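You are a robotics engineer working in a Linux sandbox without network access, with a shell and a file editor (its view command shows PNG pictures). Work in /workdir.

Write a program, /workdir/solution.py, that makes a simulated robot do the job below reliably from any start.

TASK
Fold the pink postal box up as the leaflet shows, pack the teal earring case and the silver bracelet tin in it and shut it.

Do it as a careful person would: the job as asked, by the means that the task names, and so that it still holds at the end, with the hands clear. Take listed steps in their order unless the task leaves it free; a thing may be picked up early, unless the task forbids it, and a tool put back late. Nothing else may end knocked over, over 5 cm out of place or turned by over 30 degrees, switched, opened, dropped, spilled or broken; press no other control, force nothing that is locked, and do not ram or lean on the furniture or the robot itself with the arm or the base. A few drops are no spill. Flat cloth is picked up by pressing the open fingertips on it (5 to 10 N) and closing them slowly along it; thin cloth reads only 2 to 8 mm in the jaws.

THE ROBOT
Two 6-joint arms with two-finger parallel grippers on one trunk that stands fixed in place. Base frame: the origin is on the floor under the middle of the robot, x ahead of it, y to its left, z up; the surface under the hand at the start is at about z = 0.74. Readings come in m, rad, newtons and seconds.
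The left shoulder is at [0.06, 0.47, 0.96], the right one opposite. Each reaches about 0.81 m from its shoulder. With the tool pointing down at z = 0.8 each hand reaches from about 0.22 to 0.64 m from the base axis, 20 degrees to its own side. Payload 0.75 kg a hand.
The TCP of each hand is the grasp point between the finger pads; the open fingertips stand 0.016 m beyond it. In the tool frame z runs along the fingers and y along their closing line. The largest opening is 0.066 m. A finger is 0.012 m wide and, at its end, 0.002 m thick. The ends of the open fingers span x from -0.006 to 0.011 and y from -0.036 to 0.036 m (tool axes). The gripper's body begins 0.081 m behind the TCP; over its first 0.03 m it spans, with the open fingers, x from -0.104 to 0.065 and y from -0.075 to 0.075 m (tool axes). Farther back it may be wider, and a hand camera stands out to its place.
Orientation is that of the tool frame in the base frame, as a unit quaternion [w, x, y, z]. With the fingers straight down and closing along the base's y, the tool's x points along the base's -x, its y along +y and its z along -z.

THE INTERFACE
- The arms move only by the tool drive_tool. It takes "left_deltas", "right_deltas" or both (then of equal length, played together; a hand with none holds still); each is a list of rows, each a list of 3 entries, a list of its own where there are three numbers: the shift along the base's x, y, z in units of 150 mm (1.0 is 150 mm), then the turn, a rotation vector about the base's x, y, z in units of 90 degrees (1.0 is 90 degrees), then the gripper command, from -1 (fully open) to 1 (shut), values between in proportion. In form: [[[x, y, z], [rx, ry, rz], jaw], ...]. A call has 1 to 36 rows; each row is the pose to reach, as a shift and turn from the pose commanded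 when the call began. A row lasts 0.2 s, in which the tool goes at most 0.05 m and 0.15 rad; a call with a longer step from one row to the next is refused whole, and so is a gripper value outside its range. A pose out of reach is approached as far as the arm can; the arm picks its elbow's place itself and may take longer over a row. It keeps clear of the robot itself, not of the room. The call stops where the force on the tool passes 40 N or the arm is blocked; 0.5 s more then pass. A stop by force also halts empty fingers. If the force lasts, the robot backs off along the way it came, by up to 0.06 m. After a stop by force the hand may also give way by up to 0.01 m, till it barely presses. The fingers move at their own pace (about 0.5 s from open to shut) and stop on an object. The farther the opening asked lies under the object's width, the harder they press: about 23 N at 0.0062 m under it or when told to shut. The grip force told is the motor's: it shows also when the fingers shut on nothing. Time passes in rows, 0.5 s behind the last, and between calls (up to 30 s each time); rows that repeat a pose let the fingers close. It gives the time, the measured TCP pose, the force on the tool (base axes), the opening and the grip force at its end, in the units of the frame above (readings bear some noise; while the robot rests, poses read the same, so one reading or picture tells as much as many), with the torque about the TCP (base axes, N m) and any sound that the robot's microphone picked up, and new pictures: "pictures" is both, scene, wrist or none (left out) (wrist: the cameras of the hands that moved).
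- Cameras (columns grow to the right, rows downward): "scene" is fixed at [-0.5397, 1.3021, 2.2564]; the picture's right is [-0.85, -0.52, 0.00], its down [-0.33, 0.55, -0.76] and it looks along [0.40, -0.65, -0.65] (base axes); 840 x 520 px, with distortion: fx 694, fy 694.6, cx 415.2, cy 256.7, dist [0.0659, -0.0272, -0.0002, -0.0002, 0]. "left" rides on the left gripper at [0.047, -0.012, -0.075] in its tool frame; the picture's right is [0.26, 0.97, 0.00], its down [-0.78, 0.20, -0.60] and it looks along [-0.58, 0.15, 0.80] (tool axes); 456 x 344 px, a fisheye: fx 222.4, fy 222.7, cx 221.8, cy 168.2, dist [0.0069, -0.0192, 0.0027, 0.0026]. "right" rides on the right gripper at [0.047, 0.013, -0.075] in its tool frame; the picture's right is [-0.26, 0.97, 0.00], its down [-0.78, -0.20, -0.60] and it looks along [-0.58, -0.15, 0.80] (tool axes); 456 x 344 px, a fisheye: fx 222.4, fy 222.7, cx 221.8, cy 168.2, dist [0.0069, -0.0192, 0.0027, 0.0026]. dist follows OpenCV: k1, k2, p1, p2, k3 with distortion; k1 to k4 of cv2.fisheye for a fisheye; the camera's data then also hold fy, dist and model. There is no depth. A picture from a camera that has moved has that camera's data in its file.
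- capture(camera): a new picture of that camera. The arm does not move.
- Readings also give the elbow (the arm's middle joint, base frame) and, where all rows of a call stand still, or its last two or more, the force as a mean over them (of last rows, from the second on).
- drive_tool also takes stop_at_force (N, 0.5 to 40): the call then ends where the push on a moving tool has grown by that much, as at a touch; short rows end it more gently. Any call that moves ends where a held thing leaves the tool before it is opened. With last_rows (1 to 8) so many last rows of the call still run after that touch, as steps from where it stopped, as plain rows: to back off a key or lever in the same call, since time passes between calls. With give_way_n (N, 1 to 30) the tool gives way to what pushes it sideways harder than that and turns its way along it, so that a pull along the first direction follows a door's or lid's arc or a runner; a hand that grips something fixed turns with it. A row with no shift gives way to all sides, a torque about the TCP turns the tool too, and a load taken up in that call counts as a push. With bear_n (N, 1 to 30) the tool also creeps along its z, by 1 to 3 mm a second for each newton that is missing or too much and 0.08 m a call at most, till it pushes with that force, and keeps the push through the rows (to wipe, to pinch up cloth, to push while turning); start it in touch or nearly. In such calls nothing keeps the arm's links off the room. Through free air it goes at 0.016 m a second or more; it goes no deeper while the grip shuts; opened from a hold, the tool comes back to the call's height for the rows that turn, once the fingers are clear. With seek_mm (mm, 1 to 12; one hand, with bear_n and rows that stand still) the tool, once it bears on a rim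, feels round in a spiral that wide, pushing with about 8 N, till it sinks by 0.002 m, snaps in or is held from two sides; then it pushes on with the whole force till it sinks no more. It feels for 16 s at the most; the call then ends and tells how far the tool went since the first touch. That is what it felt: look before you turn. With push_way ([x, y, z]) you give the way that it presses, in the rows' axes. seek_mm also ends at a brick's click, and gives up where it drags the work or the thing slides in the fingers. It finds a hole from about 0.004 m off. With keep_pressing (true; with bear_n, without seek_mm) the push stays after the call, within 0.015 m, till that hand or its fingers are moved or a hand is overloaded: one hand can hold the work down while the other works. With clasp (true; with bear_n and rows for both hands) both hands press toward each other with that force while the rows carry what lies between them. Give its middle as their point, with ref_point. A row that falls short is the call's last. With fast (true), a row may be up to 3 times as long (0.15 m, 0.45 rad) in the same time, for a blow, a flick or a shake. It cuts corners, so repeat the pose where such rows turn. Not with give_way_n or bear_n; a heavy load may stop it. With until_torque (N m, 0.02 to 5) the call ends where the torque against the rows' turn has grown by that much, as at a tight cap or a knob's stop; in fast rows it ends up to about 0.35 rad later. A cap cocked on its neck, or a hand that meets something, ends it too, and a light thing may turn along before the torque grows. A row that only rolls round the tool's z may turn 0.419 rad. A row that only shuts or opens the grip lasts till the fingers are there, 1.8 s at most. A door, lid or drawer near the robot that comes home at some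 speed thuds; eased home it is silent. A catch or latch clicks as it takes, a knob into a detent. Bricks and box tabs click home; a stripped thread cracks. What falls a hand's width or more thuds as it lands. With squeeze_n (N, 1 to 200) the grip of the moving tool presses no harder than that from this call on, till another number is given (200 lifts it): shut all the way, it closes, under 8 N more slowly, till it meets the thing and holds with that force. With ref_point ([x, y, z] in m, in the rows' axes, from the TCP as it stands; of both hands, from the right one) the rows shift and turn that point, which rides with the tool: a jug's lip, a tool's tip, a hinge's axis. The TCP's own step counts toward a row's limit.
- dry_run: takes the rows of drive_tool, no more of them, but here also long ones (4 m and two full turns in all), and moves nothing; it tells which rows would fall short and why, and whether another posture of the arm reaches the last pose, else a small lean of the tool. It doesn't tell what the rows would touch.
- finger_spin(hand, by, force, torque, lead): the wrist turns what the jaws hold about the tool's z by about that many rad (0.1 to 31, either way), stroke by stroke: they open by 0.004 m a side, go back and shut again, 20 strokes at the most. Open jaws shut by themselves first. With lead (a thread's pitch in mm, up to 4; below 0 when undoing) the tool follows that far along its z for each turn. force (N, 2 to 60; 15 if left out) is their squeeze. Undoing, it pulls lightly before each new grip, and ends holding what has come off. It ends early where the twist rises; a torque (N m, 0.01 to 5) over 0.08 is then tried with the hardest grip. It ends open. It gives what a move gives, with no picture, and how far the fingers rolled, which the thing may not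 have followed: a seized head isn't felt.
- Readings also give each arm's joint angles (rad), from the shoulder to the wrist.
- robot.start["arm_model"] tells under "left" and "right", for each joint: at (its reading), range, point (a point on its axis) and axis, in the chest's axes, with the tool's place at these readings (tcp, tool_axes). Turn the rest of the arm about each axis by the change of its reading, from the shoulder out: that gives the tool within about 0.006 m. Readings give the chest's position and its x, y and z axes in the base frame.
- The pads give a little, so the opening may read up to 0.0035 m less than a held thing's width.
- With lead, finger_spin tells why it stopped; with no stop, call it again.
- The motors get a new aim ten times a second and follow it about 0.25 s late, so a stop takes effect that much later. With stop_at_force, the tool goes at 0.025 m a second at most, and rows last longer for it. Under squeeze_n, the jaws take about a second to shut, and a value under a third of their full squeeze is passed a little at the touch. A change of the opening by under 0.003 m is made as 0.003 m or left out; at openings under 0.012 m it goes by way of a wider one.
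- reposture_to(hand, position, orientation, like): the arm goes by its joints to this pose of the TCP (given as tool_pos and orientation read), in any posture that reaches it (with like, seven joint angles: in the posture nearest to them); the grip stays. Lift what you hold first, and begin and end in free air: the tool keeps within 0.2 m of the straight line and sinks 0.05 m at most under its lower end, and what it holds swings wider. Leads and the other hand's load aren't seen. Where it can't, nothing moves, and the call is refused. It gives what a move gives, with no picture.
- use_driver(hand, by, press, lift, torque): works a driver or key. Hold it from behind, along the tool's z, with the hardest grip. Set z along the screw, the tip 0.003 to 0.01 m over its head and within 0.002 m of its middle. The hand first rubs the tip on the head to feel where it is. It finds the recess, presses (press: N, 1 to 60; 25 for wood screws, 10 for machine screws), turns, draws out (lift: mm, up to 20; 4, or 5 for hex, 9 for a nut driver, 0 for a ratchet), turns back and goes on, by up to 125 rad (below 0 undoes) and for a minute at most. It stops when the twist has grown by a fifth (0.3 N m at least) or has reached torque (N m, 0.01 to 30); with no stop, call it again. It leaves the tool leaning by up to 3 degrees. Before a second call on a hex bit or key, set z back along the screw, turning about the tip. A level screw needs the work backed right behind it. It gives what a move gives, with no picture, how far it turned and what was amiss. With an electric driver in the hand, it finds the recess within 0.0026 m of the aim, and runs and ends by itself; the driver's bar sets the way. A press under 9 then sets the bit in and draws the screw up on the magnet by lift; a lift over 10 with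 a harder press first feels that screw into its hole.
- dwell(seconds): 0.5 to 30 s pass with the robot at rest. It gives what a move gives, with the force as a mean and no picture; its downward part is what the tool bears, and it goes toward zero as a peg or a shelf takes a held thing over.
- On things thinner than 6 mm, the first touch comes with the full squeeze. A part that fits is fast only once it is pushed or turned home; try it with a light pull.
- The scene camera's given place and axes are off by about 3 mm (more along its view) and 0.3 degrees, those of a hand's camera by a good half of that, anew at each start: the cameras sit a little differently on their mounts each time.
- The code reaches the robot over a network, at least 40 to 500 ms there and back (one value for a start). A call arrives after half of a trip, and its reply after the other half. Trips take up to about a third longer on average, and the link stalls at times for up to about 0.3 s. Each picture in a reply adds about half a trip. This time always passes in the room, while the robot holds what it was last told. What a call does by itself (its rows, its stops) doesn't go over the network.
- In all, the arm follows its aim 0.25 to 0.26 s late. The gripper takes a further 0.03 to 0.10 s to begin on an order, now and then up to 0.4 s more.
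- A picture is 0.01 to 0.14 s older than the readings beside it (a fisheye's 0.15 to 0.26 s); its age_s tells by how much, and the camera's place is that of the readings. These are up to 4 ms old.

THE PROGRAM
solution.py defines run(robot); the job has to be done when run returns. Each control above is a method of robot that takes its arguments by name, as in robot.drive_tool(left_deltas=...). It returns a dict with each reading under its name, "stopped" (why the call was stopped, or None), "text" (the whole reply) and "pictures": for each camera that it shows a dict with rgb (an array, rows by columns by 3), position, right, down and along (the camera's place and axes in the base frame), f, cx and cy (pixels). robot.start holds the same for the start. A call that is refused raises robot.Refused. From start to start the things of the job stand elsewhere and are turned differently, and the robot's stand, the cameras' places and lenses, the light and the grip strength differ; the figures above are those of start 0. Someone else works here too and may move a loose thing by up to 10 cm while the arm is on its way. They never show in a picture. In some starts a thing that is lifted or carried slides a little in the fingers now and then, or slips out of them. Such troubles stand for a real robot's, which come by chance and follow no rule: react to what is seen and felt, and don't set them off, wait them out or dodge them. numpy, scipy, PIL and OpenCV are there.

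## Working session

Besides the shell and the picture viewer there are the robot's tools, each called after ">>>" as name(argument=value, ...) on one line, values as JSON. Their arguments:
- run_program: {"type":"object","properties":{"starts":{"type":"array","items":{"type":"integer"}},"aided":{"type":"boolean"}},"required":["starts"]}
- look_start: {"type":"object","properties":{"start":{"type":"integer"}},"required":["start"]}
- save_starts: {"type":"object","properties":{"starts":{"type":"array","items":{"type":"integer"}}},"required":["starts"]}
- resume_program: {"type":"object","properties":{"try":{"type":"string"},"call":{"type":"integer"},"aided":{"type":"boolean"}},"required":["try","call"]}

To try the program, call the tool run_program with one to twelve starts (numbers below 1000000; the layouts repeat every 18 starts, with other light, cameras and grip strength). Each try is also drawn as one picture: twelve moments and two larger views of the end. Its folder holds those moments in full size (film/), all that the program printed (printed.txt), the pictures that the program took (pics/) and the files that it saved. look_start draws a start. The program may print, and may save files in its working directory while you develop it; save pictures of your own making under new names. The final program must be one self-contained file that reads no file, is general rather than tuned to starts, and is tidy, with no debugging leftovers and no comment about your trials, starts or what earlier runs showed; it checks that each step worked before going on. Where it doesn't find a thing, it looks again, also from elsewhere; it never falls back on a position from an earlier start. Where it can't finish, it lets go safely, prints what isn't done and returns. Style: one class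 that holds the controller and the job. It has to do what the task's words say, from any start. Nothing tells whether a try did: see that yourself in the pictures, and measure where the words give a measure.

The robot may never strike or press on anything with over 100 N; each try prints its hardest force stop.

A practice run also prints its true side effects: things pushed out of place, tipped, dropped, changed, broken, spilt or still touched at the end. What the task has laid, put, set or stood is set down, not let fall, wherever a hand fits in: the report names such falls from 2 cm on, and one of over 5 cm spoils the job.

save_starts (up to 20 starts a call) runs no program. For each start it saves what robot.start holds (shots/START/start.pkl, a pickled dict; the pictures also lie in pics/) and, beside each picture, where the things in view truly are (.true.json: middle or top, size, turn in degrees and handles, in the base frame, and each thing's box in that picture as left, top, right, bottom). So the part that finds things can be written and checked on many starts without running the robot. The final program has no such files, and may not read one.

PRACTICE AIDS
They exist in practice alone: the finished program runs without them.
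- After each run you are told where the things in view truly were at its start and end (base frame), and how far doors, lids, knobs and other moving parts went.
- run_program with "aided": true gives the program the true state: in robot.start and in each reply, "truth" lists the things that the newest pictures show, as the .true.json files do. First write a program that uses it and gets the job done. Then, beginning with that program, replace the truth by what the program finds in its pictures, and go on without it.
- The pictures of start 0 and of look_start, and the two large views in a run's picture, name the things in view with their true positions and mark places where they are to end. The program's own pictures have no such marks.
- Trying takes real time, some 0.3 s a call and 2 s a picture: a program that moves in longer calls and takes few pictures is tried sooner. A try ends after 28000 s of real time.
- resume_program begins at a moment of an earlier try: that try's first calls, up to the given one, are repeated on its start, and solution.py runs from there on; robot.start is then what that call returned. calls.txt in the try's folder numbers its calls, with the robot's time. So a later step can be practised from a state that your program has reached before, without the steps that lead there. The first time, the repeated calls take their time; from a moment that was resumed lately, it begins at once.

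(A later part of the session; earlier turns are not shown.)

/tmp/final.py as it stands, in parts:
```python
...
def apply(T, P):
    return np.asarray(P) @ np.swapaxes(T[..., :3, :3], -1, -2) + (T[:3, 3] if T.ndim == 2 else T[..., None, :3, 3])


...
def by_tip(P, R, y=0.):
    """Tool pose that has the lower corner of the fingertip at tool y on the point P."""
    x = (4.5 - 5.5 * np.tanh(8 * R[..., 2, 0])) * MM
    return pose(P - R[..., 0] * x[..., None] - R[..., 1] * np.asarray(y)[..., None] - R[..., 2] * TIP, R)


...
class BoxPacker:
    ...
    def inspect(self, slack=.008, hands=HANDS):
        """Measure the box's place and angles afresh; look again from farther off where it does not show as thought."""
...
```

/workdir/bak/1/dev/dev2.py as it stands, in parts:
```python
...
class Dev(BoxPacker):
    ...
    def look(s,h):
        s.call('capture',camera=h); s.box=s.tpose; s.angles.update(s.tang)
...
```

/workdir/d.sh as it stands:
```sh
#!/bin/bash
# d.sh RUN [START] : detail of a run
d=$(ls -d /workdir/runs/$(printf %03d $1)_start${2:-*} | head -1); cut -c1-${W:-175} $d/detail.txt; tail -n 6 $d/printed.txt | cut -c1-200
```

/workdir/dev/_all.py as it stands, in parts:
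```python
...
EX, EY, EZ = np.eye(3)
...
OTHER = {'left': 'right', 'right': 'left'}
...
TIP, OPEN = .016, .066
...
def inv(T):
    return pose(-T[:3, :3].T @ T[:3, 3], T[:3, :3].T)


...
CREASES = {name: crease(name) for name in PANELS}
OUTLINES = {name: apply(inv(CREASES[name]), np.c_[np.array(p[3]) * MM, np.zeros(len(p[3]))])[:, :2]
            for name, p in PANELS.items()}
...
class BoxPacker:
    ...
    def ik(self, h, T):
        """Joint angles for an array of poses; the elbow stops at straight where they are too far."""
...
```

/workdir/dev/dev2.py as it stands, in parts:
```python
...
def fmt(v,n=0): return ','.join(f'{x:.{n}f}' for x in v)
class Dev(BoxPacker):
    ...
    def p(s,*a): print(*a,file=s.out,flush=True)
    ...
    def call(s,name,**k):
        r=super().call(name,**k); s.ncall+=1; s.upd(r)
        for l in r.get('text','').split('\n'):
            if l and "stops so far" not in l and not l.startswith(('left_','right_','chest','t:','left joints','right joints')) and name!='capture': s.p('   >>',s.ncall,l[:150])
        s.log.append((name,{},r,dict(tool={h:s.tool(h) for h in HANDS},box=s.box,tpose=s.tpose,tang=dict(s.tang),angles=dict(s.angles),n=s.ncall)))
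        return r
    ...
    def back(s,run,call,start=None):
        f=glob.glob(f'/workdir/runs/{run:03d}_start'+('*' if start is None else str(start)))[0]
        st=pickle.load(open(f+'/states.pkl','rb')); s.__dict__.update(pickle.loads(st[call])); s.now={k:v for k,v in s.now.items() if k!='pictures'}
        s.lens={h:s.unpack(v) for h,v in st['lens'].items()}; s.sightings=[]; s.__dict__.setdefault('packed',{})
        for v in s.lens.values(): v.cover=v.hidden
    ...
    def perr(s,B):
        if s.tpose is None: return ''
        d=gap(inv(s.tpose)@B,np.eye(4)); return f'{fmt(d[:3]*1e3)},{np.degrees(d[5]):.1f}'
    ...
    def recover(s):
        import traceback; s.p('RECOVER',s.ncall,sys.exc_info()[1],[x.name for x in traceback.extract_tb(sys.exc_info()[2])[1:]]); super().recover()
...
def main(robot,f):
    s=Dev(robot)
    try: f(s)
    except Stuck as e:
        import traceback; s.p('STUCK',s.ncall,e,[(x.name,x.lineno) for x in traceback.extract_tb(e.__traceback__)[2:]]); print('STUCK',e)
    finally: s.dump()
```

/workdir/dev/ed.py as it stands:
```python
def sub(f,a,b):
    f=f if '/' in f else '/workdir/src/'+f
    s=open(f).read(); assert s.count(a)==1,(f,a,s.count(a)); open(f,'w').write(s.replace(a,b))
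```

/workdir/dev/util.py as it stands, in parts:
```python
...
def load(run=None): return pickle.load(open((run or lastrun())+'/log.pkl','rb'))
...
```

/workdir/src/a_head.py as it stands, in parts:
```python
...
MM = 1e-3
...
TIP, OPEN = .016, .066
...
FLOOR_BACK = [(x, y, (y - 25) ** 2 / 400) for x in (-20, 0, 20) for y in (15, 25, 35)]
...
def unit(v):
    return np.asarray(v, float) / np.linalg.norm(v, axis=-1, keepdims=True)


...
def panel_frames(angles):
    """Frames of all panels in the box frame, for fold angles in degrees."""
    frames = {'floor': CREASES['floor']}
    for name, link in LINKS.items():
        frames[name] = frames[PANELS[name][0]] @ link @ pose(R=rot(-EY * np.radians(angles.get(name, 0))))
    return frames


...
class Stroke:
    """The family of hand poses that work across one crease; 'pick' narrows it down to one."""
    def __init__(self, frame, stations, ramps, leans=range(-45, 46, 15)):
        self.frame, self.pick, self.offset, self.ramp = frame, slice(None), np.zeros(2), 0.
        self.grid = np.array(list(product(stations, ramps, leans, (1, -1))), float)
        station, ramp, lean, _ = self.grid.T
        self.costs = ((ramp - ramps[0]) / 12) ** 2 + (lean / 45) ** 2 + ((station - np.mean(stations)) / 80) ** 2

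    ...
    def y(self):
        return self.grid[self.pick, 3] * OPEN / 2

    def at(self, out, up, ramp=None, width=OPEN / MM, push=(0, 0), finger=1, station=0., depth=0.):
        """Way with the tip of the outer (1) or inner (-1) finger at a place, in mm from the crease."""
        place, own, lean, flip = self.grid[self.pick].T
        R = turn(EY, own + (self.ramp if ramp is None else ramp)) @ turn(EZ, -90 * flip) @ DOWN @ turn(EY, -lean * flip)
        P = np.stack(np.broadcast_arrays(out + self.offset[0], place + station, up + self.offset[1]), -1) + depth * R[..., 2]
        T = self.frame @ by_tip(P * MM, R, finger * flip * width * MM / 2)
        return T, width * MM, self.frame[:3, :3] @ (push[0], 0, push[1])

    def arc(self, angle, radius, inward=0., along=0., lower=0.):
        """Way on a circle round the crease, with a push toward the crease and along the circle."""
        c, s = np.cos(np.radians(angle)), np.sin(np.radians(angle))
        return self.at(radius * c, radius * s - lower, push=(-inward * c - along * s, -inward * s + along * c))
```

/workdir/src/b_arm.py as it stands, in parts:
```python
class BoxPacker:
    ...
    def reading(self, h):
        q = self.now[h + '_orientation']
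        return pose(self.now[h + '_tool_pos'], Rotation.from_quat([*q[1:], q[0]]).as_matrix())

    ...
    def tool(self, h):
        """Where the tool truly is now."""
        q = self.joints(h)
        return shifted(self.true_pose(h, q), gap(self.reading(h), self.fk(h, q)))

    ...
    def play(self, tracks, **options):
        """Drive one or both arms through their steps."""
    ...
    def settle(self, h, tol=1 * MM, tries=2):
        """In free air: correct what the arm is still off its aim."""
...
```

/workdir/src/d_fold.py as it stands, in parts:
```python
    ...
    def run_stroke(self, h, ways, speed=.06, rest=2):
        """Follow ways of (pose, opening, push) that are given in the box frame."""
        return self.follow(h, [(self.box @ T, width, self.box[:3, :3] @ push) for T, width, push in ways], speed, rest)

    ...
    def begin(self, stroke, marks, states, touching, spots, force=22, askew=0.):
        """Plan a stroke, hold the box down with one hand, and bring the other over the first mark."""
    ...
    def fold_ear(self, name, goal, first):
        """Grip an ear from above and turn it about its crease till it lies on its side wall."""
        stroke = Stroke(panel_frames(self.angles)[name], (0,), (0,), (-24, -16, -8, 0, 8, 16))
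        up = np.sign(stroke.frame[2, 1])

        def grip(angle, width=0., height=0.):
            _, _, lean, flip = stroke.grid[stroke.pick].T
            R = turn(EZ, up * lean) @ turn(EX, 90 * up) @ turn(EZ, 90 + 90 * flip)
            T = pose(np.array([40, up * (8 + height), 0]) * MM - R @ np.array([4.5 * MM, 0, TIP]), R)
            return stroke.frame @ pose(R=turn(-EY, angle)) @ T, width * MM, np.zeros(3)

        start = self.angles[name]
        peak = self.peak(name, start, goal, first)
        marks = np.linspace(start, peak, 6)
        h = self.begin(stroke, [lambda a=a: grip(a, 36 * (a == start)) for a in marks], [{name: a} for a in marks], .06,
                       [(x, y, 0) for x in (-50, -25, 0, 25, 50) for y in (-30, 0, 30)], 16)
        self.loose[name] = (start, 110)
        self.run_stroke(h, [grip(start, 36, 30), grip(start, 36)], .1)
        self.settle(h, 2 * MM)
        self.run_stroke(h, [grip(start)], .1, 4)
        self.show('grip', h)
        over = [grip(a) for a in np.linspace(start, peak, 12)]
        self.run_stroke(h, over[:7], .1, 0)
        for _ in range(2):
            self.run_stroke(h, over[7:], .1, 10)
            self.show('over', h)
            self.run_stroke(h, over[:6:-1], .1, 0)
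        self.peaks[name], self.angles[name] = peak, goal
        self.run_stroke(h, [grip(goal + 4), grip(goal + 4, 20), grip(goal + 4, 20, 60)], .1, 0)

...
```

```bash
cd /workdir; ./d.sh 62 4 | grep -v "sight\|^  stroke\|  look .*[0-9] $" | cut -c1-130 | head -75; echo; ./d.sh 62 10 | grep -v "sight\|^  stroke\|  look .*[0-9] $" | cut -c1-130 | head -90
```

```text
calib #10 rms 0.43 box 0,1,0,-0.0 l -0.3,0.0,0.1,2.2,0.3,-0.3 r -0.1,0.0,0.1,-0.7,0.2,-0.8
pad 0.625,-0.155 0.31 leaflet 0.550,0.308,-33 0.77
still [[-0.375  0.371]] lllllllrrrrrrr
calib #28 rms 0.51 box 1,-1,0,0.1 l -0.9,-0.1,0.2,2.7,0.6,-0.6 r 0.2,0.3,-0.7,-0.7,0.7,-0.5
pad 0.620,-0.150 0.32 leaflet 0.543,0.308,-33 0.79
== raising a side #28 t=122 real=56
plan left 2.4 at 0.32,0.15,199
  look #51 l sh 0.88 n 68 err 0,-2,-1,0.3 s-=1(0)
  look #67 l sh 0.93 n 71 err 0,-1,-0,0.2 s-=3(0)
  look #84 l sh 0.90 n 70 err 0,-2,-0,0.3 s-=1(-0)
  look #101 l sh 0.94 n 73 err 0,-2,-0,0.2 s-=0(-0)
RECOVER 101 None []
  inspect #109  sh 0.88 n 301 err 1,-2,0,0.0 s-=1(-0)
== raising a side #109 t=261 real=134
plan left 2.4 at 0.33,0.15,195
  look #130 l sh 0.94 n 75 err 0,-2,-0,0.2 s-=1(0)
  look #146 l sh 0.94 n 75 err 0,-2,-0,0.3 s-=1(-0)
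  look #160 l sh 0.88 n 72 err -1,-1,0,0.5 s-=19(18)
    over  #164 box -1,-1,0,0.3 s-=144 eB-=-20 eF-=-20 | l -51.5,18.5,26.8 F -4,-0,6 w66
    over  #167 box -1,-1,0,0.3 s-=145 eB-=-24 eF-=-24 | l -50.7,19.2,26.5 F -3,-1,5 w66
  inspect #174  sh 0.91 n 372 err 0,-1,0,0.2 s-=83(83) eF-=-8(-8) eB-=-8(-8)
== raising a side #174 t=375 real=207
plan left 2.8 at 0.34,0.15,193
    over  #182 box 2,-2,-1,-0.5 s-=152 eB-=-48 eF-=-48 | l -50.7,-41.1,20.6 F -4,-1,9 w66
    over  #185 box 2,-3,-1,-0.5 s-=158 eB-=-69 eF-=-66 | l -47.5,-41.7,17.1 F -4,1,8 w66
  inspect #192  sh 0.91 n 361 err -0,0,0,0.1 s-=92(91) eF-=-32(-33) eB-=-33(-34)
== raising a side #192 t=423 real=238
slide #192 left 0.0 by -0.02,0.03,-60
  inspect #202  sh 0.88 n 219 err -1,0,0,0.2 
plan left 2.2 at 0.33,0.18,135
  look #221 l sh 0.90 n 45 err 0,-0,0,-0.1 s+=11(10)
  look #233 l sh 0.92 n 45 err 0,-0,0,0.1 s+=12(12)
  look #244 l sh 0.88 n 45 err 0,-1,0,0.0 s+=12(12)
    over  #248 box 11,2,0,2.4 s-=90 s+=148 eB-=-34 eB+=-30 eF-=-32 eF+=-30 | l 53.4,-17.3,23.7 F 6,1,11 w66
    over  #251 box 11,2,0,2.5 eB+=-34 eF+=-34 | l 53.7,-16.6,22.9 F 3,-0,7 w66
  inspect #258  sh 0.87 n 400 err 0,1,0,0.1 s+=85(84) eF+=-14(-14) eB+=-13(-14)
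== turning an ear in #258 t=550 real=315
slide #258 left 0.0 by 0.02,-0.12,-24
  inspect #268  sh 0.92 n 431 err 0,1,0,0.1 
plan left 0.8 at 0.36,0.06,107
    over  #277 box 2,-3,-0,0.5 t1 back=-1 s+=86 eB+=154 eF+=-14 w-=1 | l 74.8,31.2,42.2 F 5,3,1 w2
    over  #280 box 2,-3,-0,0.6  | l 75.4,30.7,42.0 F 5,4,-0 w2
  inspect #288  sh 0.89 n 456 err 0,1,0,0.2 eB+=84(85)
== turning an ear in #288 t=640 real=369
plan left 0.8 at 0.36,0.06,107
    over  #298 box 1,-1,0,0.0 back=0 s+=84 eB+=85 eF+=146 | l 69.9,-26.8,41.4 F 2,4,-1 w2
    over  #301 box 1,-1,0,0.1  | l 69.4,-26.8,41.0 F 0,1,-1 w2
  inspect #310  sh 0.87 n 451 err -0,1,0,0.3 eF+=79(78)
== turning an ear in #310 t=703 real=409
slide #310 left 0.0 by 0.02,0.03,-72
  inspect #322  sh 0.89 n 443 err -3,-1,0,0.3 
plan left 1.1 at 0.39,0.09,35
   >> 331 stopped in row 3 (left hand): the force on the tool passed its limit at 40 N (the readings are from after the stop); the
RECOVER 331 None []
  inspect #340  sh 0.88 n 469 err -2,-1,0,0.1 eB-=-31(-32)
== turning an ear in #340 t=777 real=444
plan right 0.5 at 0.39,0.09,36
RECOVER 347 None []
  inspect #356  sh 0.89 n 397 err -1,-0,0,0.1 eB-=-25(-26)
== turning an ear in #356 t=822 real=464
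plan right 0.2 at 0.40,0.09,36
    over  #366 box -0,-0,0,-0.2 s-=82 eB-=144 eF+=78 | r -71.9,30.0,41.0 F -2,-3,-1 w2
    over  #369 box 0,-0,0,-0.3  | r -71.7,29.6,40.8 F -4,-3,-1 w2
  inspect #377  sh 0.89 n 527 err -2,-0,0,0.2 eB-=71(72)
== turning an ear in #377 t=881 real=497
plan right 0.1 at 0.40,0.09,36
    over  #388 box 4,-2,0,2.1 s-=22 eB-=72 eF-=-2 | r -132.3,37.4,22.1 F 10,7,0 w0
    over  #391 box 3,-2,0,2.2  | r -132.8,36.9,22.5 F 9,6,-1 w0
  inspect #399  sh 0.61 n 357 err -1,-0,0,0.4 s-=82(47)! eF-=-33(-4)! eB-=71(72)
== turning an ear in #399 t=940 real=529
plan right 0.4 at 0.39,0.09,35
RECOVER 404 None []
  inspect #412  sh 0.66 n 451 err -2,-1,0,0.4 s-=82(48)! eF-=-32(-4)!
RECOVER 412 None []
END 418 t 993.8 real 550

calib #6 rms 0.73 box 10,-3,0,0.6 l 0.8,-0.3,0.3,-4.7,0.7,-3.1 r 0.5,-0.2,0.2,1.3,0.1,1.2
pad 0.595,-0.115 0.61 leaflet 0.536,0.329,-63 0.72
still [[-0.739  0.052]] lllllllrrrrrrr
calib #24 rms 0.83 box 3,-4,0,0.1 l 1.4,0.4,-0.3,-5.5,0.9,-2.6 r -0.1,-0.1,0.2,1.4,-0.3,0.7
pad 0.600,-0.120 0.61 leaflet 0.543,0.329,-63 0.71
== raising a side #24 t=110 real=48
plan left 1.9 at 0.37,0.21,191
  look #42 l sh 0.85 n 70 err 1,-3,1,-0.2 s-=11(9)
  look #50 l sh 0.79 n 58 err 1,-4,1,-0.2 s-=25(25)
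    over  #54 box 1,-4,1,-0.2 eF-=-24 s-=145 eB-=-24 | l -52.3,-2.3,25.1 F -8,3,7 w66
    over  #57 box 1,-4,1,-0.2 eF-=-31 s-=148 eB-=-31 | l -49.0,-2.7,25.3 F -6,1,11 w66
  inspect #64  sh 0.93 n 378 err 2,-6,0,0.1 s-=84(85) eF-=-13(-13) eB-=-12(-13)
== raising a side #64 t=201 real=96
slide #64 left 0.0 by -0.02,-0.03,-72
  inspect #74  sh 0.91 n 331 err 5,-0,0,0.1 
plan left 1.9 at 0.34,0.18,124
  look #91 l sh 0.89 n 51 err 6,-0,-0,-0.0 s+=19(18)
    over  #95 box 6,-1,-0,0.0 eF-=-13 s-=85 eB+=-69 eB-=-13 s+=158 eF+=-69 | l 53.6,19.9,19.0 F 5,2,7 w66
    over  #98 box 6,-0,-0,0.1 eB+=-71 eF+=-71 | l 53.1,19.5,19.0 F 1,-3,6 w66
  inspect #105  sh 0.90 n 441 err 5,-1,0,0.4 s+=91(91) eF+=-38(-38) eB+=-38(-38)
== turning an ear in #105 t=302 real=147
slide #105 left 0.0 by 0.04,-0.06,-72
  inspect #115  sh 0.85 n 440 err 3,4,0,0.1 
plan left 0.4 at 0.38,0.12,51
    over  #127 box 3,5,0,-0.4 eB+=-23 s+=143 eF+=-38 | l 59.4,39.3,29.9 F 2,-4,-1 w0
    over  #130 box 4,4,0,-1.2 eB+=-22 | l 61.0,38.6,29.2 F 1,-5,-0 w0
  inspect #137  sh 0.91 n 367 err 2,3,0,0.1 eB+=-9(-11)
== turning an ear in #137 t=402 real=201
slide #137 left 0.0 by -0.00,-0.00,-24
  inspect #148  sh 0.84 n 485 err -1,4,0,0.2 
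plan left 0.1 at 0.37,0.12,30
    over  #159 box -6,12,1,-3.5 eB+=155 s+=88 | l 72.8,32.1,39.2 F -2,6,6 w6
    over  #162 box -5,12,1,-3.9 eB+=156 | l 73.6,30.2,39.4 F -0,1,6 w5
  inspect #169  sh 0.89 n 465 err -1,5,0,0.1 eB+=84(85)
== turning an ear in #169 t=497 real=256
plan left 0.1 at 0.38,0.11,34
    over  #181 box -14,56,1,-52.4 eF-=-5 s-=52 eB+=85 eB-=-5 s+=92 eF+=-37 | l 86.8,20.9,38.5 F -11,5,2 w17
    over  #184 box -15,59,1,-55.7 s-=53 | l 87.1,17.5,38.5 F -11,8,1 w15
  inspect #191  sh 0.64 n 352 err 3,3,0,0.1 eB+=85(85) s-=85(68)! eB-=-11(-7)!
== turning an ear in #191 t=561 real=297
plan left 0.7 at 0.45,0.11,73
    over  #202 box 5,3,0,0.2 eF-=-9 s-=68 eB-=-7 w-=1 s+=88 eF+=134 | l 61.3,-40.7,37.6 F 1,4,0 w0
    over  #205 box 5,3,0,0.1 s+=84 eF+=131 | l 61.8,-40.7,37.3 F 0,-6,1 w0
  inspect #213  sh 0.74 n 350 err 5,3,0,0.1 eF+=79(76) s-=84(68)! eF-=-12(-9) eB-=-11(-7)
== turning an ear in #213 t=632 real=337
plan right 1.3 at 0.45,0.11,73
    over  #224 box 1,1,-1,0.5 s-=82 eB-=151 s+=90 eF+=76 | r -73.5,36.4,41.9 F -6,2,1 w2
    over  #227 box 1,1,-1,0.5  | r -74.1,35.5,41.8 F 1,0,1 w2
  inspect #234  sh 0.88 n 501 err 3,4,0,0.5 eB-=88(88)
== turning an ear in #234 t=693 real=374
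slide #234 left 0.0 by -0.06,-0.00,-24
  inspect #245  sh 0.83 n 429 err 2,4,0,0.3 
plan right 3.2 at 0.39,0.11,50
    over  #256 box 1,3,0,0.7 eF-=150 eB-=88 | r -72.1,-19.9,41.8 F 3,2,-2 w2
    over  #259 box 1,3,0,0.7  | r -72.3,-19.8,41.9 F -2,2,-2 w2
  inspect #267  sh 0.89 n 528 err -0,4,0,0.2 eF-=84(82)
== creasing the inner wall #267 t=787 real=426
slide #267 left 0.0 by -0.00,-0.00,60
  inspect #277  sh 0.86 n 484 err 3,2,0,0.2 
plan left 1.2 at 0.39,0.11,108
  look #298 l sh 0.72 n 76 err 3,1,-0,-0.3 top=-1(-1)
  look #308 l sh 0.74 n 84 err 3,1,-0,-0.2 top=-1(-0)
  look #318 l sh 0.72 n 81 err 4,1,-0,-0.2 top=-2(-0)
  look #328 l sh 0.71 n 78 err 4,1,0,-0.2 top=-1(-0)
RECOVER 328 None []
  inspect #336  sh 0.89 n 417 err 5,2,0,0.1 top=0(-0)
== creasing the inner wall #336 t=934 real=502
plan left 1.5 at 0.38,0.11,112
  look #356 l sh 0.84 n 121 err 5,1,2,0.0 top=-2(-1)
  look #370 l sh 0.85 n 125 err 5,1,1,-0.1 top=-3(-1)
  look #382 l sh 0.85 n 133 err 5,2,1,-0.0 top=-3(-1)
  look #393 l sh 0.80 n 125 err 5,1,1,-0.1 top=-2(-0)
RECOVER 393 None []
  inspect #401  sh 0.84 n 377 err 5,1,0,0.0 top=1(-0)
== creasing the inner wall #401 t=1054 real=566
plan left 2.2 at 0.36,0.11,116
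  look #419 l sh 0.79 n 57 err 5,0,1,-0.5 top=6(9)
  look #433 l sh 0.71 n 62 err 5,0,1,-0.8 top=12(10)
  look #449 l sh 0.69 n 55 err 5,-0,1,-1.1 top=15(10)!
    over  #453 box 4,-1,1,-1.5 eF-=82 top=35 front=28 inner=8 s-=81 s+=82 | l 5.6,-112.4,20.2 F -3,-13,6 w66
    over  #456 box 4,-2,1,-1.7 top=36 inner=6 s+=80 | l 3.5,-111.5,20.7 F -3,-13,8 w66
  inspect #463  sh 0.62 n 377 err 5,1,0,0.6 front=0(20)! top=75(18)! inner=0(1)
== creasing the inner wall #463 t=1172 real=641
plan left 2.1 at 0.36,0.10,119
    over  #472 box 5,1,0,0.1 top=16 front=-0 inner=0 | l 12.4,-74.1,3.3 F 5,2,12 w65
    over  #475 box 5,1,0,0.2  | l 13.0,-74.2,3.2 F 3,0,12 w65
  inspect #482  sh 0.70 n 447 err 5,-0,0,0.4 front=0(8)! top=30(16)! inner=0(0)
== creasing the inner wall #482 t=1222 real=670
plan left 2.1 at 0.36,0.10,119
    over  #491 box 8,-1,2,0.9 top=40 front=22 inner=9 s+=78 | l 19.2,-109.3,0.3 F -1,-7,18 w66
```

```bash
cd /workdir/dev; cat > tl.py <<'E'
# tl.py RUN START from to panel hand : working fingertip (outer finger) relative to the panel's edge
from dev2 import *
import util
run,start,a,b,name,h=sys.argv[1:7]
log,_=util.load(f'/workdir/runs/{int(run):03d}_start{start}'); L=OUTLINES[name][:,0].max()
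for nm,_,r,d in log[1:]:
    if int(a)<=d['n']<=int(b) and nm!='capture':
        F=d['box']@CREASES[name]; T=inv(F)@d['tool'][h]; y=np.sign(T[0,1])*r[h+'_grip_width']/2
        tip=T[:3,3]-by_tip(np.zeros(3),T[:3,:3],y)[:3,3]
        U=inv(F)@d['tool'][OTHER[h]]
        print(d['n'],f"t{r['t']:.0f} out {(tip[0]-L)*1e3:5.1f} al {tip[1]*1e3:4.0f} up {tip[2]*1e3+1.45:5.1f} z {fmt(T[:3,2],2)} F {fmt(F[:3,:3].T@r[h+'_contact_force'])} | hold {fmt(apply(U,EZ*TIP)*1e3,1)} F {fmt(F[:3,:3].T@r[OTHER[h]+'_contact_force'])}")
E
python3 tl.py 62 4 33 68 side- left; echo; python3 tl.py 62 1 585 602 flap right;  echo; python3 tl.py 62 1 237 258 inner left; echo; python3 tl.py 62 10 286 299 inner left
```

```text
33 t147 out -77.6 al    1 up 126.9 z -0.06,-0.09,-0.99 F -4,7,-1 | hold -136.8,-37.4,7.7 F 4,2,21
34 t150 out   0.5 al  -18 up  71.1 z -0.16,-0.26,-0.95 F -3,3,-2 | hold -137.1,-37.4,7.7 F 3,2,21
35 t152 out  -7.8 al  -19 up  13.5 z -0.17,-0.26,-0.95 F -0,-1,-1 | hold -136.9,-38.6,7.4 F 3,2,21
36 t153 out  -8.6 al  -20 up  12.7 z -0.17,-0.26,-0.95 F -1,-0,-0 | hold -136.9,-38.6,7.4 F 3,2,22
37 t155 out  -7.5 al  -21 up   2.6 z -0.17,-0.26,-0.95 F 2,-3,12 | hold -137.0,-38.7,7.4 F 3,2,21
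38 t156 out  -7.3 al  -21 up   2.5 z -0.18,-0.24,-0.95 F -13,13,22 | hold -137.4,-38.6,7.2 F 2,2,21
39 t157 out  -7.3 al  -21 up   2.5 z -0.18,-0.24,-0.95 F -15,13,21 | hold -137.4,-38.6,7.2 F 3,2,21
40 t158 out  -7.2 al  -21 up   2.5 z -0.18,-0.24,-0.95 F -14,14,23 | hold -137.4,-38.6,7.2 F 1,2,22
41 t159 out  -6.6 al  -22 up   2.4 z -0.19,-0.24,-0.95 F -16,14,23 | hold -137.4,-38.6,7.2 F 2,1,21
42 t160 out  -6.4 al  -23 up   2.5 z -0.19,-0.24,-0.95 F -17,13,23 | hold -137.4,-38.6,7.2 F 2,1,21
43 t162 out  -5.8 al  -23 up   2.3 z -0.19,-0.24,-0.95 F -17,14,24 | hold -137.6,-38.7,7.2 F 1,1,22
44 t162 out  -5.6 al  -24 up   2.5 z -0.19,-0.24,-0.95 F -18,14,23 | hold -137.6,-38.7,7.1 F 1,2,22
45 t163 out  -4.5 al  -25 up   2.2 z -0.20,-0.24,-0.95 F -18,13,23 | hold -137.6,-38.7,7.1 F 1,-0,22
46 t166 out -11.3 al  -23 up   3.3 z -0.19,-0.25,-0.95 F 2,1,5 | hold -137.5,-38.6,7.3 F 2,0,21
47 t168 out -11.7 al  -23 up   3.1 z -0.19,-0.25,-0.95 F 1,1,8 | hold -137.6,-38.5,7.3 F 2,1,21
48 t169 out -11.7 al  -23 up   2.9 z -0.19,-0.25,-0.95 F -0,3,11 | hold -137.6,-38.5,7.3 F 1,1,22
49 t172 out -44.1 al  -18 up  35.6 z -0.21,-0.22,-0.95 F 5,-7,-4 | hold -137.7,-38.5,7.3 F 2,1,21
50 t174 out  16.2 al  -21 up  31.8 z -0.16,-0.26,-0.95 F 2,-2,-0 | hold -137.7,-38.5,7.3 F 2,1,21
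52 t176 out  -8.0 al  -21 up  12.2 z -0.17,-0.26,-0.95 F -0,-0,-1 | hold -140.1,-38.0,7.6 F 0,1,21
53 t177 out  -7.8 al  -20 up  14.2 z -0.16,-0.26,-0.95 F 1,-2,-1 | hold -140.1,-38.0,7.7 F 1,2,22
54 t179 out  -8.7 al  -19 up   3.2 z -0.16,-0.26,-0.95 F -0,0,10 | hold -140.1,-38.1,7.6 F 1,1,22
55 t180 out  -8.2 al  -19 up   2.9 z -0.18,-0.24,-0.95 F -13,11,19 | hold -140.2,-38.3,7.5 F 0,-1,21
56 t181 out  -8.1 al  -20 up   2.9 z -0.18,-0.24,-0.95 F -13,13,18 | hold -140.2,-38.3,7.5 F 1,1,22
57 t182 out  -8.1 al  -20 up   2.9 z -0.18,-0.24,-0.95 F -14,13,20 | hold -140.2,-38.4,7.5 F -0,-1,22
58 t183 out  -7.8 al  -20 up   2.8 z -0.18,-0.24,-0.95 F -16,13,22 | hold -140.2,-38.4,7.5 F 0,0,22
59 t184 out  -7.2 al  -21 up   2.8 z -0.19,-0.24,-0.95 F -16,14,22 | hold -140.2,-38.4,7.5 F -0,-0,22
60 t185 out  -6.8 al  -22 up   2.8 z -0.19,-0.24,-0.95 F -15,12,20 | hold -140.2,-38.4,7.5 F 0,-0,22
61 t186 out  -5.1 al  -23 up   2.8 z -0.19,-0.24,-0.95 F -17,13,22 | hold -140.2,-38.4,7.5 F -0,0,21
62 t187 out  -3.0 al  -25 up   3.0 z -0.19,-0.24,-0.95 F -16,10,18 | hold -140.3,-38.4,7.5 F 0,0,22
63 t190 out -13.8 al  -21 up   3.8 z -0.19,-0.25,-0.95 F -0,1,4 | hold -140.2,-38.3,7.7 F 0,0,22
64 t191 out -14.3 al  -21 up   3.4 z -0.19,-0.25,-0.95 F -2,6,7 | hold -140.3,-38.3,7.7 F 0,0,21
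65 t194 out -43.7 al  -18 up  37.3 z -0.21,-0.22,-0.95 F 6,-6,-3 | hold -140.3,-38.3,7.7 F 0,0,21
66 t196 out  15.1 al  -19 up  34.5 z -0.16,-0.26,-0.95 F -3,4,1 | hold -140.3,-38.3,7.7 F 0,-0,21
68 t198 out  -8.1 al  -20 up  14.9 z -0.16,-0.25,-0.95 F 1,-0,-1 | hold -141.8,-36.5,7.1 F -0,-0,22

585 t1405 out  -9.9 al  -31 up  15.1 z -0.17,0.25,-0.95 F 0,-1,-1 | hold -99.2,1.6,2.3 F 8,0,16
586 t1406 out  -9.0 al  -29 up  13.2 z -0.17,0.27,-0.95 F 0,2,-2 | hold -99.2,1.6,2.2 F 8,0,18
587 t1408 out  -7.9 al  -32 up  13.5 z -0.16,0.25,-0.95 F -0,-0,-1 | hold -99.2,1.6,2.2 F 8,-0,18
588 t1409 out  -8.0 al  -31 up   2.1 z -0.17,0.25,-0.95 F -0,1,10 | hold -99.2,1.8,2.2 F 13,-0,16
589 t1411 out  -7.9 al  -30 up   2.0 z -0.17,0.25,-0.95 F -5,-6,17 | hold -99.1,1.8,2.1 F 13,0,16
590 t1412 out  -7.9 al  -30 up   2.0 z -0.17,0.25,-0.95 F -6,-7,17 | hold -99.1,1.8,2.1 F 13,-0,16
591 t1413 out  -7.8 al  -30 up   2.0 z -0.17,0.25,-0.95 F -6,-9,18 | hold -99.2,1.8,2.1 F 12,-0,17
592 t1414 out  -8.0 al  -30 up   2.1 z -0.17,0.25,-0.95 F -7,-6,17 | hold -99.2,1.8,2.1 F 12,0,17
593 t1415 out  -7.9 al  -30 up   2.1 z -0.17,0.25,-0.95 F -8,-6,16 | hold -99.2,1.8,2.1 F 13,0,16
594 t1416 out  -7.9 al  -30 up   2.1 z -0.17,0.25,-0.95 F -7,-5,16 | hold -99.1,1.7,2.1 F 12,-0,17
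595 t1417 out  -7.7 al  -31 up   1.8 z -0.18,0.25,-0.95 F -9,-8,15 | hold -99.1,1.7,2.1 F 12,-0,16
596 t1418 out  -7.7 al  -30 up   1.9 z -0.18,0.24,-0.95 F -9,-5,15 | hold -99.1,1.7,2.1 F 12,1,15
597 t1420 out -10.4 al  -32 up   2.7 z -0.18,0.25,-0.95 F 2,4,4 | hold -99.5,1.7,2.2 F 9,-0,18
598 t1422 out -11.1 al  -32 up   2.3 z -0.18,0.25,-0.95 F 2,-0,6 | hold -99.5,1.7,2.2 F 9,0,17
599 t1424 out -36.7 al  -39 up  30.1 z -0.19,0.22,-0.96 F 1,1,-4 | hold -99.8,1.7,2.1 F 9,-1,17
600 t1427 out  18.1 al  -33 up  26.6 z -0.17,0.25,-0.95 F -1,-2,-1 | hold -99.8,1.6,2.1 F 9,-0,17
602 t1428 out  -7.0 al  -31 up  12.6 z -0.17,0.25,-0.95 F 1,2,-2 | hold -99.2,2.0,2.2 F 8,-0,18

237 t677 out -11.3 al   -7 up  12.8 z -0.04,0.71,-0.71 F -4,-0,-2 | hold -157.6,25.9,-1.0 F 0,3,19
238 t678 out  -7.5 al   -8 up  13.9 z -0.04,0.71,-0.71 F -0,1,-1 | hold -157.6,25.9,-1.0 F 1,3,19
239 t680 out  -6.1 al   -9 up   1.5 z -0.03,0.70,-0.71 F 2,-1,13 | hold -157.7,25.9,-1.1 F -0,3,19
240 t682 out  -5.1 al   -9 up   1.5 z -0.06,0.70,-0.71 F -9,2,7 | hold -157.6,25.9,-1.0 F 0,4,19
241 t682 out  -4.8 al  -10 up   1.7 z -0.06,0.70,-0.71 F -11,3,6 | hold -157.6,25.9,-1.0 F -1,4,18
242 t683 out   0.7 al  -11 up  -0.2 z -0.06,0.69,-0.72 F -3,-0,-0 | hold -157.6,26.0,-1.0 F -1,3,19
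243 t685 out  -2.9 al  -10 up  -2.4 z -0.06,0.70,-0.71 F 5,-1,1 | hold -157.7,26.0,-1.1 F -0,4,19
244 t688 out -36.3 al  -15 up  45.3 z -0.06,0.69,-0.72 F 1,1,-4 | hold -158.1,25.9,-1.1 F -1,-4,20
245 t690 out  13.5 al  -10 up  31.6 z -0.05,0.71,-0.70 F -3,-1,2 | hold -158.1,25.9,-1.1 F -1,-4,21
247 t692 out  -5.6 al   -9 up  12.4 z -0.04,0.71,-0.71 F 1,-1,-1 | hold -157.7,25.8,-1.2 F -2,-3,20
248 t694 out  -8.1 al   -8 up  13.6 z -0.04,0.71,-0.71 F 3,0,-0 | hold -157.7,25.8,-1.2 F -1,-3,21
249 t695 out  -8.9 al   -9 up   1.5 z -0.04,0.70,-0.71 F 0,-2,12 | hold -157.9,25.6,-1.1 F -2,-5,20
250 t697 out  -7.0 al  -10 up   1.9 z -0.06,0.70,-0.71 F -10,2,5 | hold -157.8,25.5,-1.1 F -1,-5,20
251 t698 out  -5.1 al  -10 up   1.7 z -0.06,0.70,-0.71 F -9,2,5 | hold -157.8,25.5,-1.1 F -1,-4,20
252 t699 out  -3.6 al  -11 up   1.7 z -0.06,0.70,-0.71 F -10,2,6 | hold -157.8,25.5,-1.1 F -0,-4,20
253 t700 out   8.1 al  -13 up  -2.2 z -0.04,0.69,-0.72 F -2,-0,3 | hold -157.8,25.6,-1.1 F -1,-3,21
254 t702 out  -2.9 al  -10 up  -2.3 z -0.04,0.70,-0.71 F 8,-3,5 | hold -158.0,25.6,-1.1 F -0,-3,20
255 t704 out -32.0 al  -12 up  42.1 z -0.05,0.69,-0.72 F -1,0,-4 | hold -158.9,25.9,-0.8 F -1,-1,19
256 t707 out  15.4 al   -9 up  28.5 z -0.04,0.71,-0.71 F 1,-0,-2 | hold -158.9,25.9,-0.9 F -1,-3,19
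258 t708 out  -8.3 al   -7 up  13.9 z -0.04,0.71,-0.70 F 1,-1,-2 | hold -158.2,25.5,-0.5 F -1,-3,19

286 t844 out  -5.6 al   -2 up  13.5 z -0.28,-0.26,-0.92 F 5,-7,-1 | hold -161.4,7.6,2.3 F 5,3,18
287 t845 out  -8.8 al    2 up   9.8 z -0.28,-0.26,-0.92 F 6,-7,-1 | hold -161.5,7.6,2.3 F 4,3,18
288 t847 out  -9.0 al    2 up   1.9 z -0.28,-0.25,-0.93 F -3,2,13 | hold -161.4,7.5,2.2 F 6,4,18
289 t849 out  -5.9 al   -0 up   1.7 z -0.28,-0.24,-0.93 F -10,6,17 | hold -161.3,7.3,2.2 F 5,4,18
290 t850 out  -4.1 al   -1 up   1.6 z -0.28,-0.24,-0.93 F -14,10,17 | hold -161.3,7.3,2.2 F 5,4,18
291 t851 out  -4.1 al   -1 up   1.5 z -0.28,-0.24,-0.93 F -17,12,18 | hold -161.3,7.2,2.2 F 5,4,18
292 t852 out   1.3 al   -1 up  -0.8 z -0.27,-0.24,-0.93 F -13,6,12 | hold -161.4,7.3,2.2 F 4,4,18
293 t854 out  -2.8 al    3 up  -0.1 z -0.29,-0.25,-0.92 F -2,7,3 | hold -163.1,7.6,2.4 F 2,3,20
294 t856 out  -2.8 al    3 up  -0.3 z -0.29,-0.25,-0.92 F 2,2,6 | hold -163.2,7.6,2.4 F 2,3,20
295 t858 out  -2.7 al    3 up  -0.3 z -0.29,-0.24,-0.93 F -2,6,10 | hold -163.2,7.6,2.4 F 3,4,21
296 t860 out -51.5 al    2 up  31.1 z -0.32,-0.21,-0.92 F 7,-7,-4 | hold -165.5,8.1,2.0 F 1,3,22
297 t863 out  17.9 al    3 up  29.2 z -0.28,-0.25,-0.93 F -7,7,1 | hold -165.5,8.1,2.1 F 1,3,21
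299 t865 out -10.7 al    3 up   8.3 z -0.29,-0.25,-0.92 F 0,-1,-2 | hold -161.5,8.3,3.3 F 0,2,21
```

```bash
cd /workdir; PYTHONPATH=dev python3 - <<'E'
from ed import sub
sub('d_fold.py',"stroke = Stroke(panel_frames(self.angles)[name], (0,), (0,), (-24, -16, -8, 0, 8, 16))","stroke = Stroke(panel_frames({**self.angles, name: 0})[name], (0,), (0,), (-24, -16, -8, 0, 8, 16))")
sub('a_head.py',"self.frame, self.pick, self.offset, self.ramp = frame, slice(None), np.zeros(2), 0.","self.frame, self.pick, self.offset, self.ramp, self.width = frame, slice(None), np.zeros(2), 0., OPEN / MM")
sub('a_head.py',"return self.grid[self.pick, 3] * OPEN / 2","return self.grid[self.pick, 3] * self.width * MM / 2")
sub('a_head.py',"ramp=None, width=OPEN / MM,","ramp=None, width=None,")
sub('a_head.py',"        place, own, lean, flip = self.grid[self.pick].T\n","        (place, own, lean, flip), width = self.grid[self.pick].T, self.width if width is None else width\n")
E
cat > dev/xl.py <<'E'
from dev2 import *
def probe(s,h,names):
    s.call('capture',camera=h); 
    if not all(n in s.seen for n in names[-1:]): s.call('capture',camera='scene')
    return '/'.join(f'{s.tang.get(n,0):.0f}' for n in names)
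def state(s,h,st,edge):
    o,u=s.tip(h,st); F=(s.box@st.frame)[:3,:3].T@s.now[h+'_contact_force']
    return f'({o-edge:.1f},{u+1.45:.1f} F{F[0]:.0f},{F[2]:.0f})'
def attempt(s,h,st,edge,names,N,mode,top=13,gap=5,bite=3):
    st.offset=np.zeros(2); st.width=66.; txt=f'{mode} N{N} '
    s.run_stroke(h,[st.at(edge+gap,8)]); s.settle(h)
    s.run_stroke(h,[st.at(edge+gap,-1.5),st.at(edge+gap,-1.5,push=(0,-4))],.02,3)
    out,level=s.tip(h,st); txt+=state(s,h,st,edge)
    st.offset[1]=level+1.5
    if mode[0]=='f':
        q=s.ik(h,s.reading(h)); s.aim[h]=q; s.lag[h]=np.zeros(6); s.bias[h]=np.zeros(6)
        st.width=66-2*(out-edge+bite); Z=np.zeros(3)
        s.play({h:[(q,OPEN,Z)]*1+[(q,w*MM,Z) for w in np.linspace(66,st.width,5)[1:]]+[(q,st.width*MM,Z)]*2})
        txt+=state(s,h,st,edge)
        s.run_stroke(h,[st.at(edge,-1.5,push=(-N,-2))],.01,3)
    else:
        s.run_stroke(h,[st.at(edge,-1.5,push=(-N,-2))],.01,3)
    txt+=state(s,h,st,edge)
    out,up=s.tip(h,st); st.offset[0]=np.clip(out+1-edge,-4,4)
    s.run_stroke(h,[st.arc(a,edge,N,lower=1.5) for a in np.linspace(0,top,4)],.03,2)
    txt+=state(s,h,st,edge*np.cos(np.radians(top)))+' -> '+probe(s,h,names)
    s.run_stroke(h,[st.arc(top,edge+14),st.at(edge+14,25)])
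    st.offset=np.zeros(2); st.width=66.
    s.p('   ',txt)
def trial(s,names,stations,spots,variants,force=22):
    frame=CREASES[names[0]].copy(); frame[:3,3]=np.mean([CREASES[n][:3,3] for n in names],0)
    length=(OUTLINES[names[-1]][:,0].max()+np.linalg.norm((CREASES[names[-1]]-frame)[:3,3]))/MM
    st=Stroke(frame,stations,(7,10)); angles=[0,45,90,120,150]
    s.better_place=lambda *a:None
    try:
        h=s.begin(st,[lambda a=a:st.arc(a,length-12*(a>0)) for a in angles],[{names[0]:a} for a in angles],.08,spots,force,askew=len(stations)>1)
    except Stuck as e: s.p('skip',names,e); return
    r=unit((s.tool(h)[:3,3]-s.shoulder[h])*[1,1,0]); s.p('@@',names,h,'radial',fmt((s.box@frame)[:3,:3].T@r,1),'grid',fmt(st.grid[st.pick]))
    try:
        for v in variants:
            attempt(s,h,st,length,(['front'] if len(names)>1 else [])+names,*v); s.look(h)
    except Stuck as e: s.p('STUCK',e); s.recover()
    s.inspect()
def all_trials(s,variants,force=22):
    for k,m in ((1,'+'),(-1,'-')):
        trial(s,['side'+m],(-40,-20,0,20,40),[(-k*x,y,0) for x in (5,30,55) for y in (-40,-20,0,20,40)],variants,force)
    trial(s,['top','inner'],(-8,0,8),FLOOR_BACK,variants,force)
    for k,m in ((1,'+'),(-1,'-')):
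        trial(s,['wing'+m],[20*k],[(-k*x,y,0) for x in (-10,20,50) for y in (140,160,180,200,220)],variants,force)
    trial(s,['flap'],(-30,-15,0,15,30),[(x,y,0) for x in (-30,0,30) for y in (135,150,165)],variants,force)
E
cat > solution.py <<'E'
import sys; sys.path.insert(0,'/workdir/dev')
from xl import *
def job(s):
    s.back(62,24,1); all_trials(s,[(7,'f'),(7,'a'),(11,'f'),(11,'a')],28)
def run(robot): main(robot,job)
E
cd dev; python3 -c "import xl"
```

```text
(no output)
```

>>> resume_program(try="062_start1", call=24, aided=true)

```text
start 1: the program ran to its end; ended at 509 s after 236 calls; force stops 0; side effects: none; picture: runs/063_start1/film.png
truly, at the start (base frame, m): pink postal box middle [0.433, 0.057, 0.741], turned -162.0 degrees; teal earring case middle [0.404, -0.387, 0.757], turned 26.0 degrees; pink postal box inside top [0.433, 0.056, 0.743], turned -162.0 degrees; silver bracelet tin middle [0.373, -0.303, 0.757], turned 20.0 degrees; pink postal box right side middle [0.323, 0.022, 0.741], turned to -0.0 degrees (shut 90.0, open 0.0); pink postal box right front ear middle [0.296, 0.105, 0.741], turned to -0.0 degrees (shut 90.0, open 0.0); pink postal box front wall middle [0.405, 0.144, 0.741], turned to -0.0 degrees (shut 90.0, open 0.0); pink postal box right back ear middle [0.349, -0.061, 0.741], turned to 0.0 degrees (shut 90.0, open 0.0); pink postal box wall top middle [0.395, 0.175, 0.741], turned to -0.0 degrees (shut 90.0, open 0.0); pink postal box back wall middle [0.46, -0.029, 0.741], turned to -0.0 degrees (shut 90.0, open 0.0); grey order pad middle [0.388, -0.345, 0.744], turned 20.0 degrees; pink postal box inner wall middle [0.386, 0.205, 0.741], turned to -0.0 degrees (shut 90.0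, open 0.0); pink postal box left side middle [0.543, 0.092, 0.741], turned to -0.0 degrees (shut 90.0, open 0.0); pink postal box right lid wing middle [0.389, -0.145, 0.741], turned to 0.0 degrees (shut 90.0, open 0.0); pink postal box left front ear middle [0.516, 0.176, 0.741], turned to -0.0 degrees (shut 90.0, open 0.0); pink postal box lid middle [0.486, -0.111, 0.741], turned to -0.0 degrees (shut 90.0, open 0.0)
truly, at the end (base frame, m): pink postal box middle [0.421, 0.066, 0.742], turned -153.0 degrees; teal earring case middle [0.404, -0.387, 0.757], turned 26.0 degrees; pink postal box inside top [0.422, 0.065, 0.743], turned -153.0 degrees; silver bracelet tin middle [0.373, -0.303, 0.757], turned 20.0 degrees; pink postal box left front ear middle [0.485, 0.196, 0.742], turned to 0.0 degrees (shut 90.0, open 0.0); pink postal box right lid wing middle [0.41, -0.14, 0.742], turned to 0.5 degrees (shut 90.0, open 0.0); pink postal box right back ear middle [0.358, -0.064, 0.742], turned to 0.1 degrees (shut 90.0, open 0.0); pink postal box front wall middle [0.381, 0.147, 0.742], turned to -0.0 degrees (shut 90.0, open 0.0); pink postal box wall top middle [0.366, 0.176, 0.742], turned to 0.7 degrees (shut 90.0, open 0.0); pink postal box inner wall middle [0.352, 0.205, 0.742], turned to 0.9 degrees (shut 90.0, open 0.0); pink postal box left side middle [0.525, 0.118, 0.742], turned to 0.0 degrees (shut 90.0, open 0.0); pink postal box lid middle [0.501, -0.091, 0.741], turned to 0.0 degrees (shut 90.0, open 0.0); pink postal box back wall middle [0.462, -0.015, 0.742], turned to -0.1 degrees (shut 90.0, open 0.0); pink postal box right side middle [0.318, 0.014, 0.742], turned to 0.2 degrees (shut 90.0, open 0.0); pink postal box lid flap middle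 [0.537, -0.164, 0.742], turned to 0.8 degrees (shut 90.0, open 0.0); pink postal box left back ear middle [0.564, 0.04, 0.742], turned to 0.1 degrees (shut 90.0, open 0.0)
truly, parts that move: pink postal box right side turns from 90 (shut) to 0 (open) degrees: -0 at the start, -0 to 6.9 on the way, 0.2 at the end; pink postal box right front ear turns from 90 (shut) to 0 (open) degrees: -0 at the start, -0 to -0 on the way, 0 at the end; pink postal box front wall turns from 90 (shut) to 0 (open) degrees: -0 at the start, -0 to 3.8 on the way, -0 at the end; pink postal box right back ear turns from 90 (shut) to 0 (open) degrees: 0 at the start, 0 to 0.1 on the way, 0.1 at the end; pink postal box wall top turns from 90 (shut) to 0 (open) degrees: -0 at the start, -0 to 3.1 on the way, 0.7 at the end; pink postal box back wall turns from 90 (shut) to 0 (open) degrees: -0 at the start, -0.1 to 0.1 on the way, -0.1 at the end; pink postal box inner wall turns from 90 (shut) to 0 (open) degrees: -0 at the start, -0 to 2.8 on the way, 0.9 at the end; pink postal box left side turns from 90 (shut) to 0 (open) degrees: -0 at the start, -0 to 10.2 on the way, 0 at the end
```

```bash
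cd /workdir; ./d.sh 63 | grep -v "look\|^  stroke\|inspect"
```

```text
plan right 2.9 at 0.43,0.06,198
@@ ['side+'] right radial -0.7,-0.7,-0.0 grid 0,7,45,-1
    f N7 (5.0,1.3 F3,7)(-0.6,2.0 F0,-0)(-1.9,1.6 F5,3)(-0.9,7.5 F6,-2) -> 6
    a N7 (4.0,0.1 F-0,4)(-1.5,0.0 F7,2)(-0.4,7.0 F6,-1) -> 7
    f N11 (3.8,0.2 F-3,3)(-0.4,0.3 F-0,-2)(-2.0,0.1 F11,5)(-1.5,4.5 F9,-2) -> 4
    a N11 (4.7,-0.1 F-2,4)(-1.5,-0.2 F14,5)(-1.3,4.5 F8,-2) -> 4
plan left 2.5 at 0.44,0.06,200
@@ ['side-'] left radial 0.6,-0.8,-0.0 grid 40,10,30,-1
    f N7 (5.6,0.2 F4,3)(-0.8,1.9 F-4,-1)(-1.7,1.1 F8,2)(-3.1,8.3 F6,-3) -> 7
    a N7 (5.8,0.4 F4,3)(-1.5,0.3 F2,-0)(-1.9,10.6 F6,-3) -> 10
    f N11 (5.6,0.1 F2,3)(1.3,1.7 F2,-1)(-0.5,0.9 F7,2)(-1.3,7.5 F11,-2) -> 7
    a N11 (5.1,0.5 F-1,3)(-2.2,0.4 F9,1)(-2.6,10.4 F13,-2) -> 10
plan left 0.8 at 0.43,0.06,205
@@ ['top', 'inner'] left radial -0.9,-0.4,-0.0 grid 8,10,-15,-1
    f N7 (2.9,0.6 F-3,4)(-1.1,1.1 F1,1)(-1.8,0.8 F4,3)(-0.6,10.6 F5,-1) -> 3/2/2
    a N7 (4.5,0.1 F-2,5)(-0.4,0.2 F8,3)(-0.1,11.0 F6,1) -> 4/3/2
    f N11 (7.2,0.0 F2,3)(-1.1,1.2 F2,-1)(-2.6,0.5 F12,5)(-2.0,9.1 F10,-1) -> 3/2/2
    a N11 (5.3,0.1 F-2,5)(-1.1,0.0 F13,3)(-0.5,10.0 F11,-1) -> 3/3/3
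plan right 0.9 at 0.43,0.06,205
@@ ['wing+'] right radial -1.0,-0.3,-0.0 grid 20,7,30,1
    f N7 (2.1,-0.4 F-3,4)(-0.0,-0.3 F2,2)(-1.3,-0.5 F11,5)(0.1,4.3 F3,-2) -> 6
    a N7 (7.3,-1.0 F2,7)(-0.5,-0.7 F6,7)(0.7,5.3 F4,-1) -> 8
    f N11 (8.7,-0.7 F-2,6)(-0.6,0.3 F4,2)(-4.3,-0.8 F11,5)(-5.5,4.7 F11,-3) -> 6
    a N11 (3.8,-0.9 F-2,1)(-1.4,-0.8 F15,6)(-2.1,2.8 F11,-4) -> 5
plan left 614.0 at 0.42,0.07,207
skip ['wing-'] no way for the hands to get at the box
plan right 4.7 at 0.42,0.07,207
@@ ['flap'] right radial -0.1,1.0,0.0 grid 0,10,0,-1
    f N7 (5.3,-0.9 F1,4)(-2.0,0.1 F0,1)(-2.9,-0.6 F5,1)(-2.1,4.6 F6,-2) -> 6
    a N7 (6.2,-1.2 F-1,2)(-1.8,-1.1 F6,2)(-1.2,4.4 F6,-2) -> 7
    f N11 (6.6,-1.3 F-0,1)(-1.4,1.5 F0,-0)(-3.0,-0.4 F10,3)(-2.6,5.3 F9,-2) -> 7
    a N11 (5.6,-1.4 F-1,2)(-1.8,-1.1 F9,3)(-1.0,3.7 F9,-2) -> 6
```

```bash
cd /workdir; cat >> dev/xl.py <<'E'
def stepwise(s,h,st,edge,names,N,arcs=(6,14,22,30,40,50,60),gap=5):
    st.offset=np.zeros(2); txt=f'N{N} '
    s.run_stroke(h,[st.at(edge+gap,8)]); s.settle(h)
    s.run_stroke(h,[st.at(edge+gap,-1.5),st.at(edge+gap,-1.5,push=(0,-4))],.02,3)
    out,level=s.tip(h,st); txt+=state(s,h,st,edge)
    st.offset[1]=level+1.5
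    s.run_stroke(h,[st.at(edge,-1.5,push=(-N,-2))],.01,3)
    txt+=state(s,h,st,edge); s.p(txt)
    out,up=s.tip(h,st); st.offset[0]=np.clip(out+1-edge,-4,4)
    for a in arcs:
        s.run_stroke(h,[st.arc(a,edge,N,lower=1.5)],.03,0)
        p=probe(s,h,names); s.call('dwell',seconds=.5); o,u=s.tip(h,st); F=panel_frames(s.tang)[names[-1]]; E=apply(inv(st.frame)@F,[OUTLINES[names[-1]][:,0].max(),0,0])/MM
        s.p('    ',a,state(s,h,st,edge),p,f'edge {E[0]-edge:.1f},{E[2]+1.45:.1f} box {s.perr(s.box)}')
    s.run_stroke(h,[st.arc(arcs[-1],edge+20),st.arc(20,edge+24)]); st.offset=np.zeros(2)
E
sed -i 's/attempt(s,h,st,length,(\[.front.\] if len(names)>1 else \[\])+names,\*v); s.look(h)/(attempt if len(v)>1 and type(v[1])==str else stepwise)(s,h,st,length,(["front"] if len(names)>1 else [])+names,*v); s.look(h)/' dev/xl.py
cat > solution.py <<'E'
import sys; sys.path.insert(0,'/workdir/dev')
from xl import *
def job(s):
    s.back(62,232,1); trial(s,['top','inner'],(-8,0,8),FLOOR_BACK,[(7,),(10,),(5,)],28)
def run(robot): main(robot,job)
E
cd dev; python3 -c "import xl"; grep -c stepwise xl.py
```

```text
2
```

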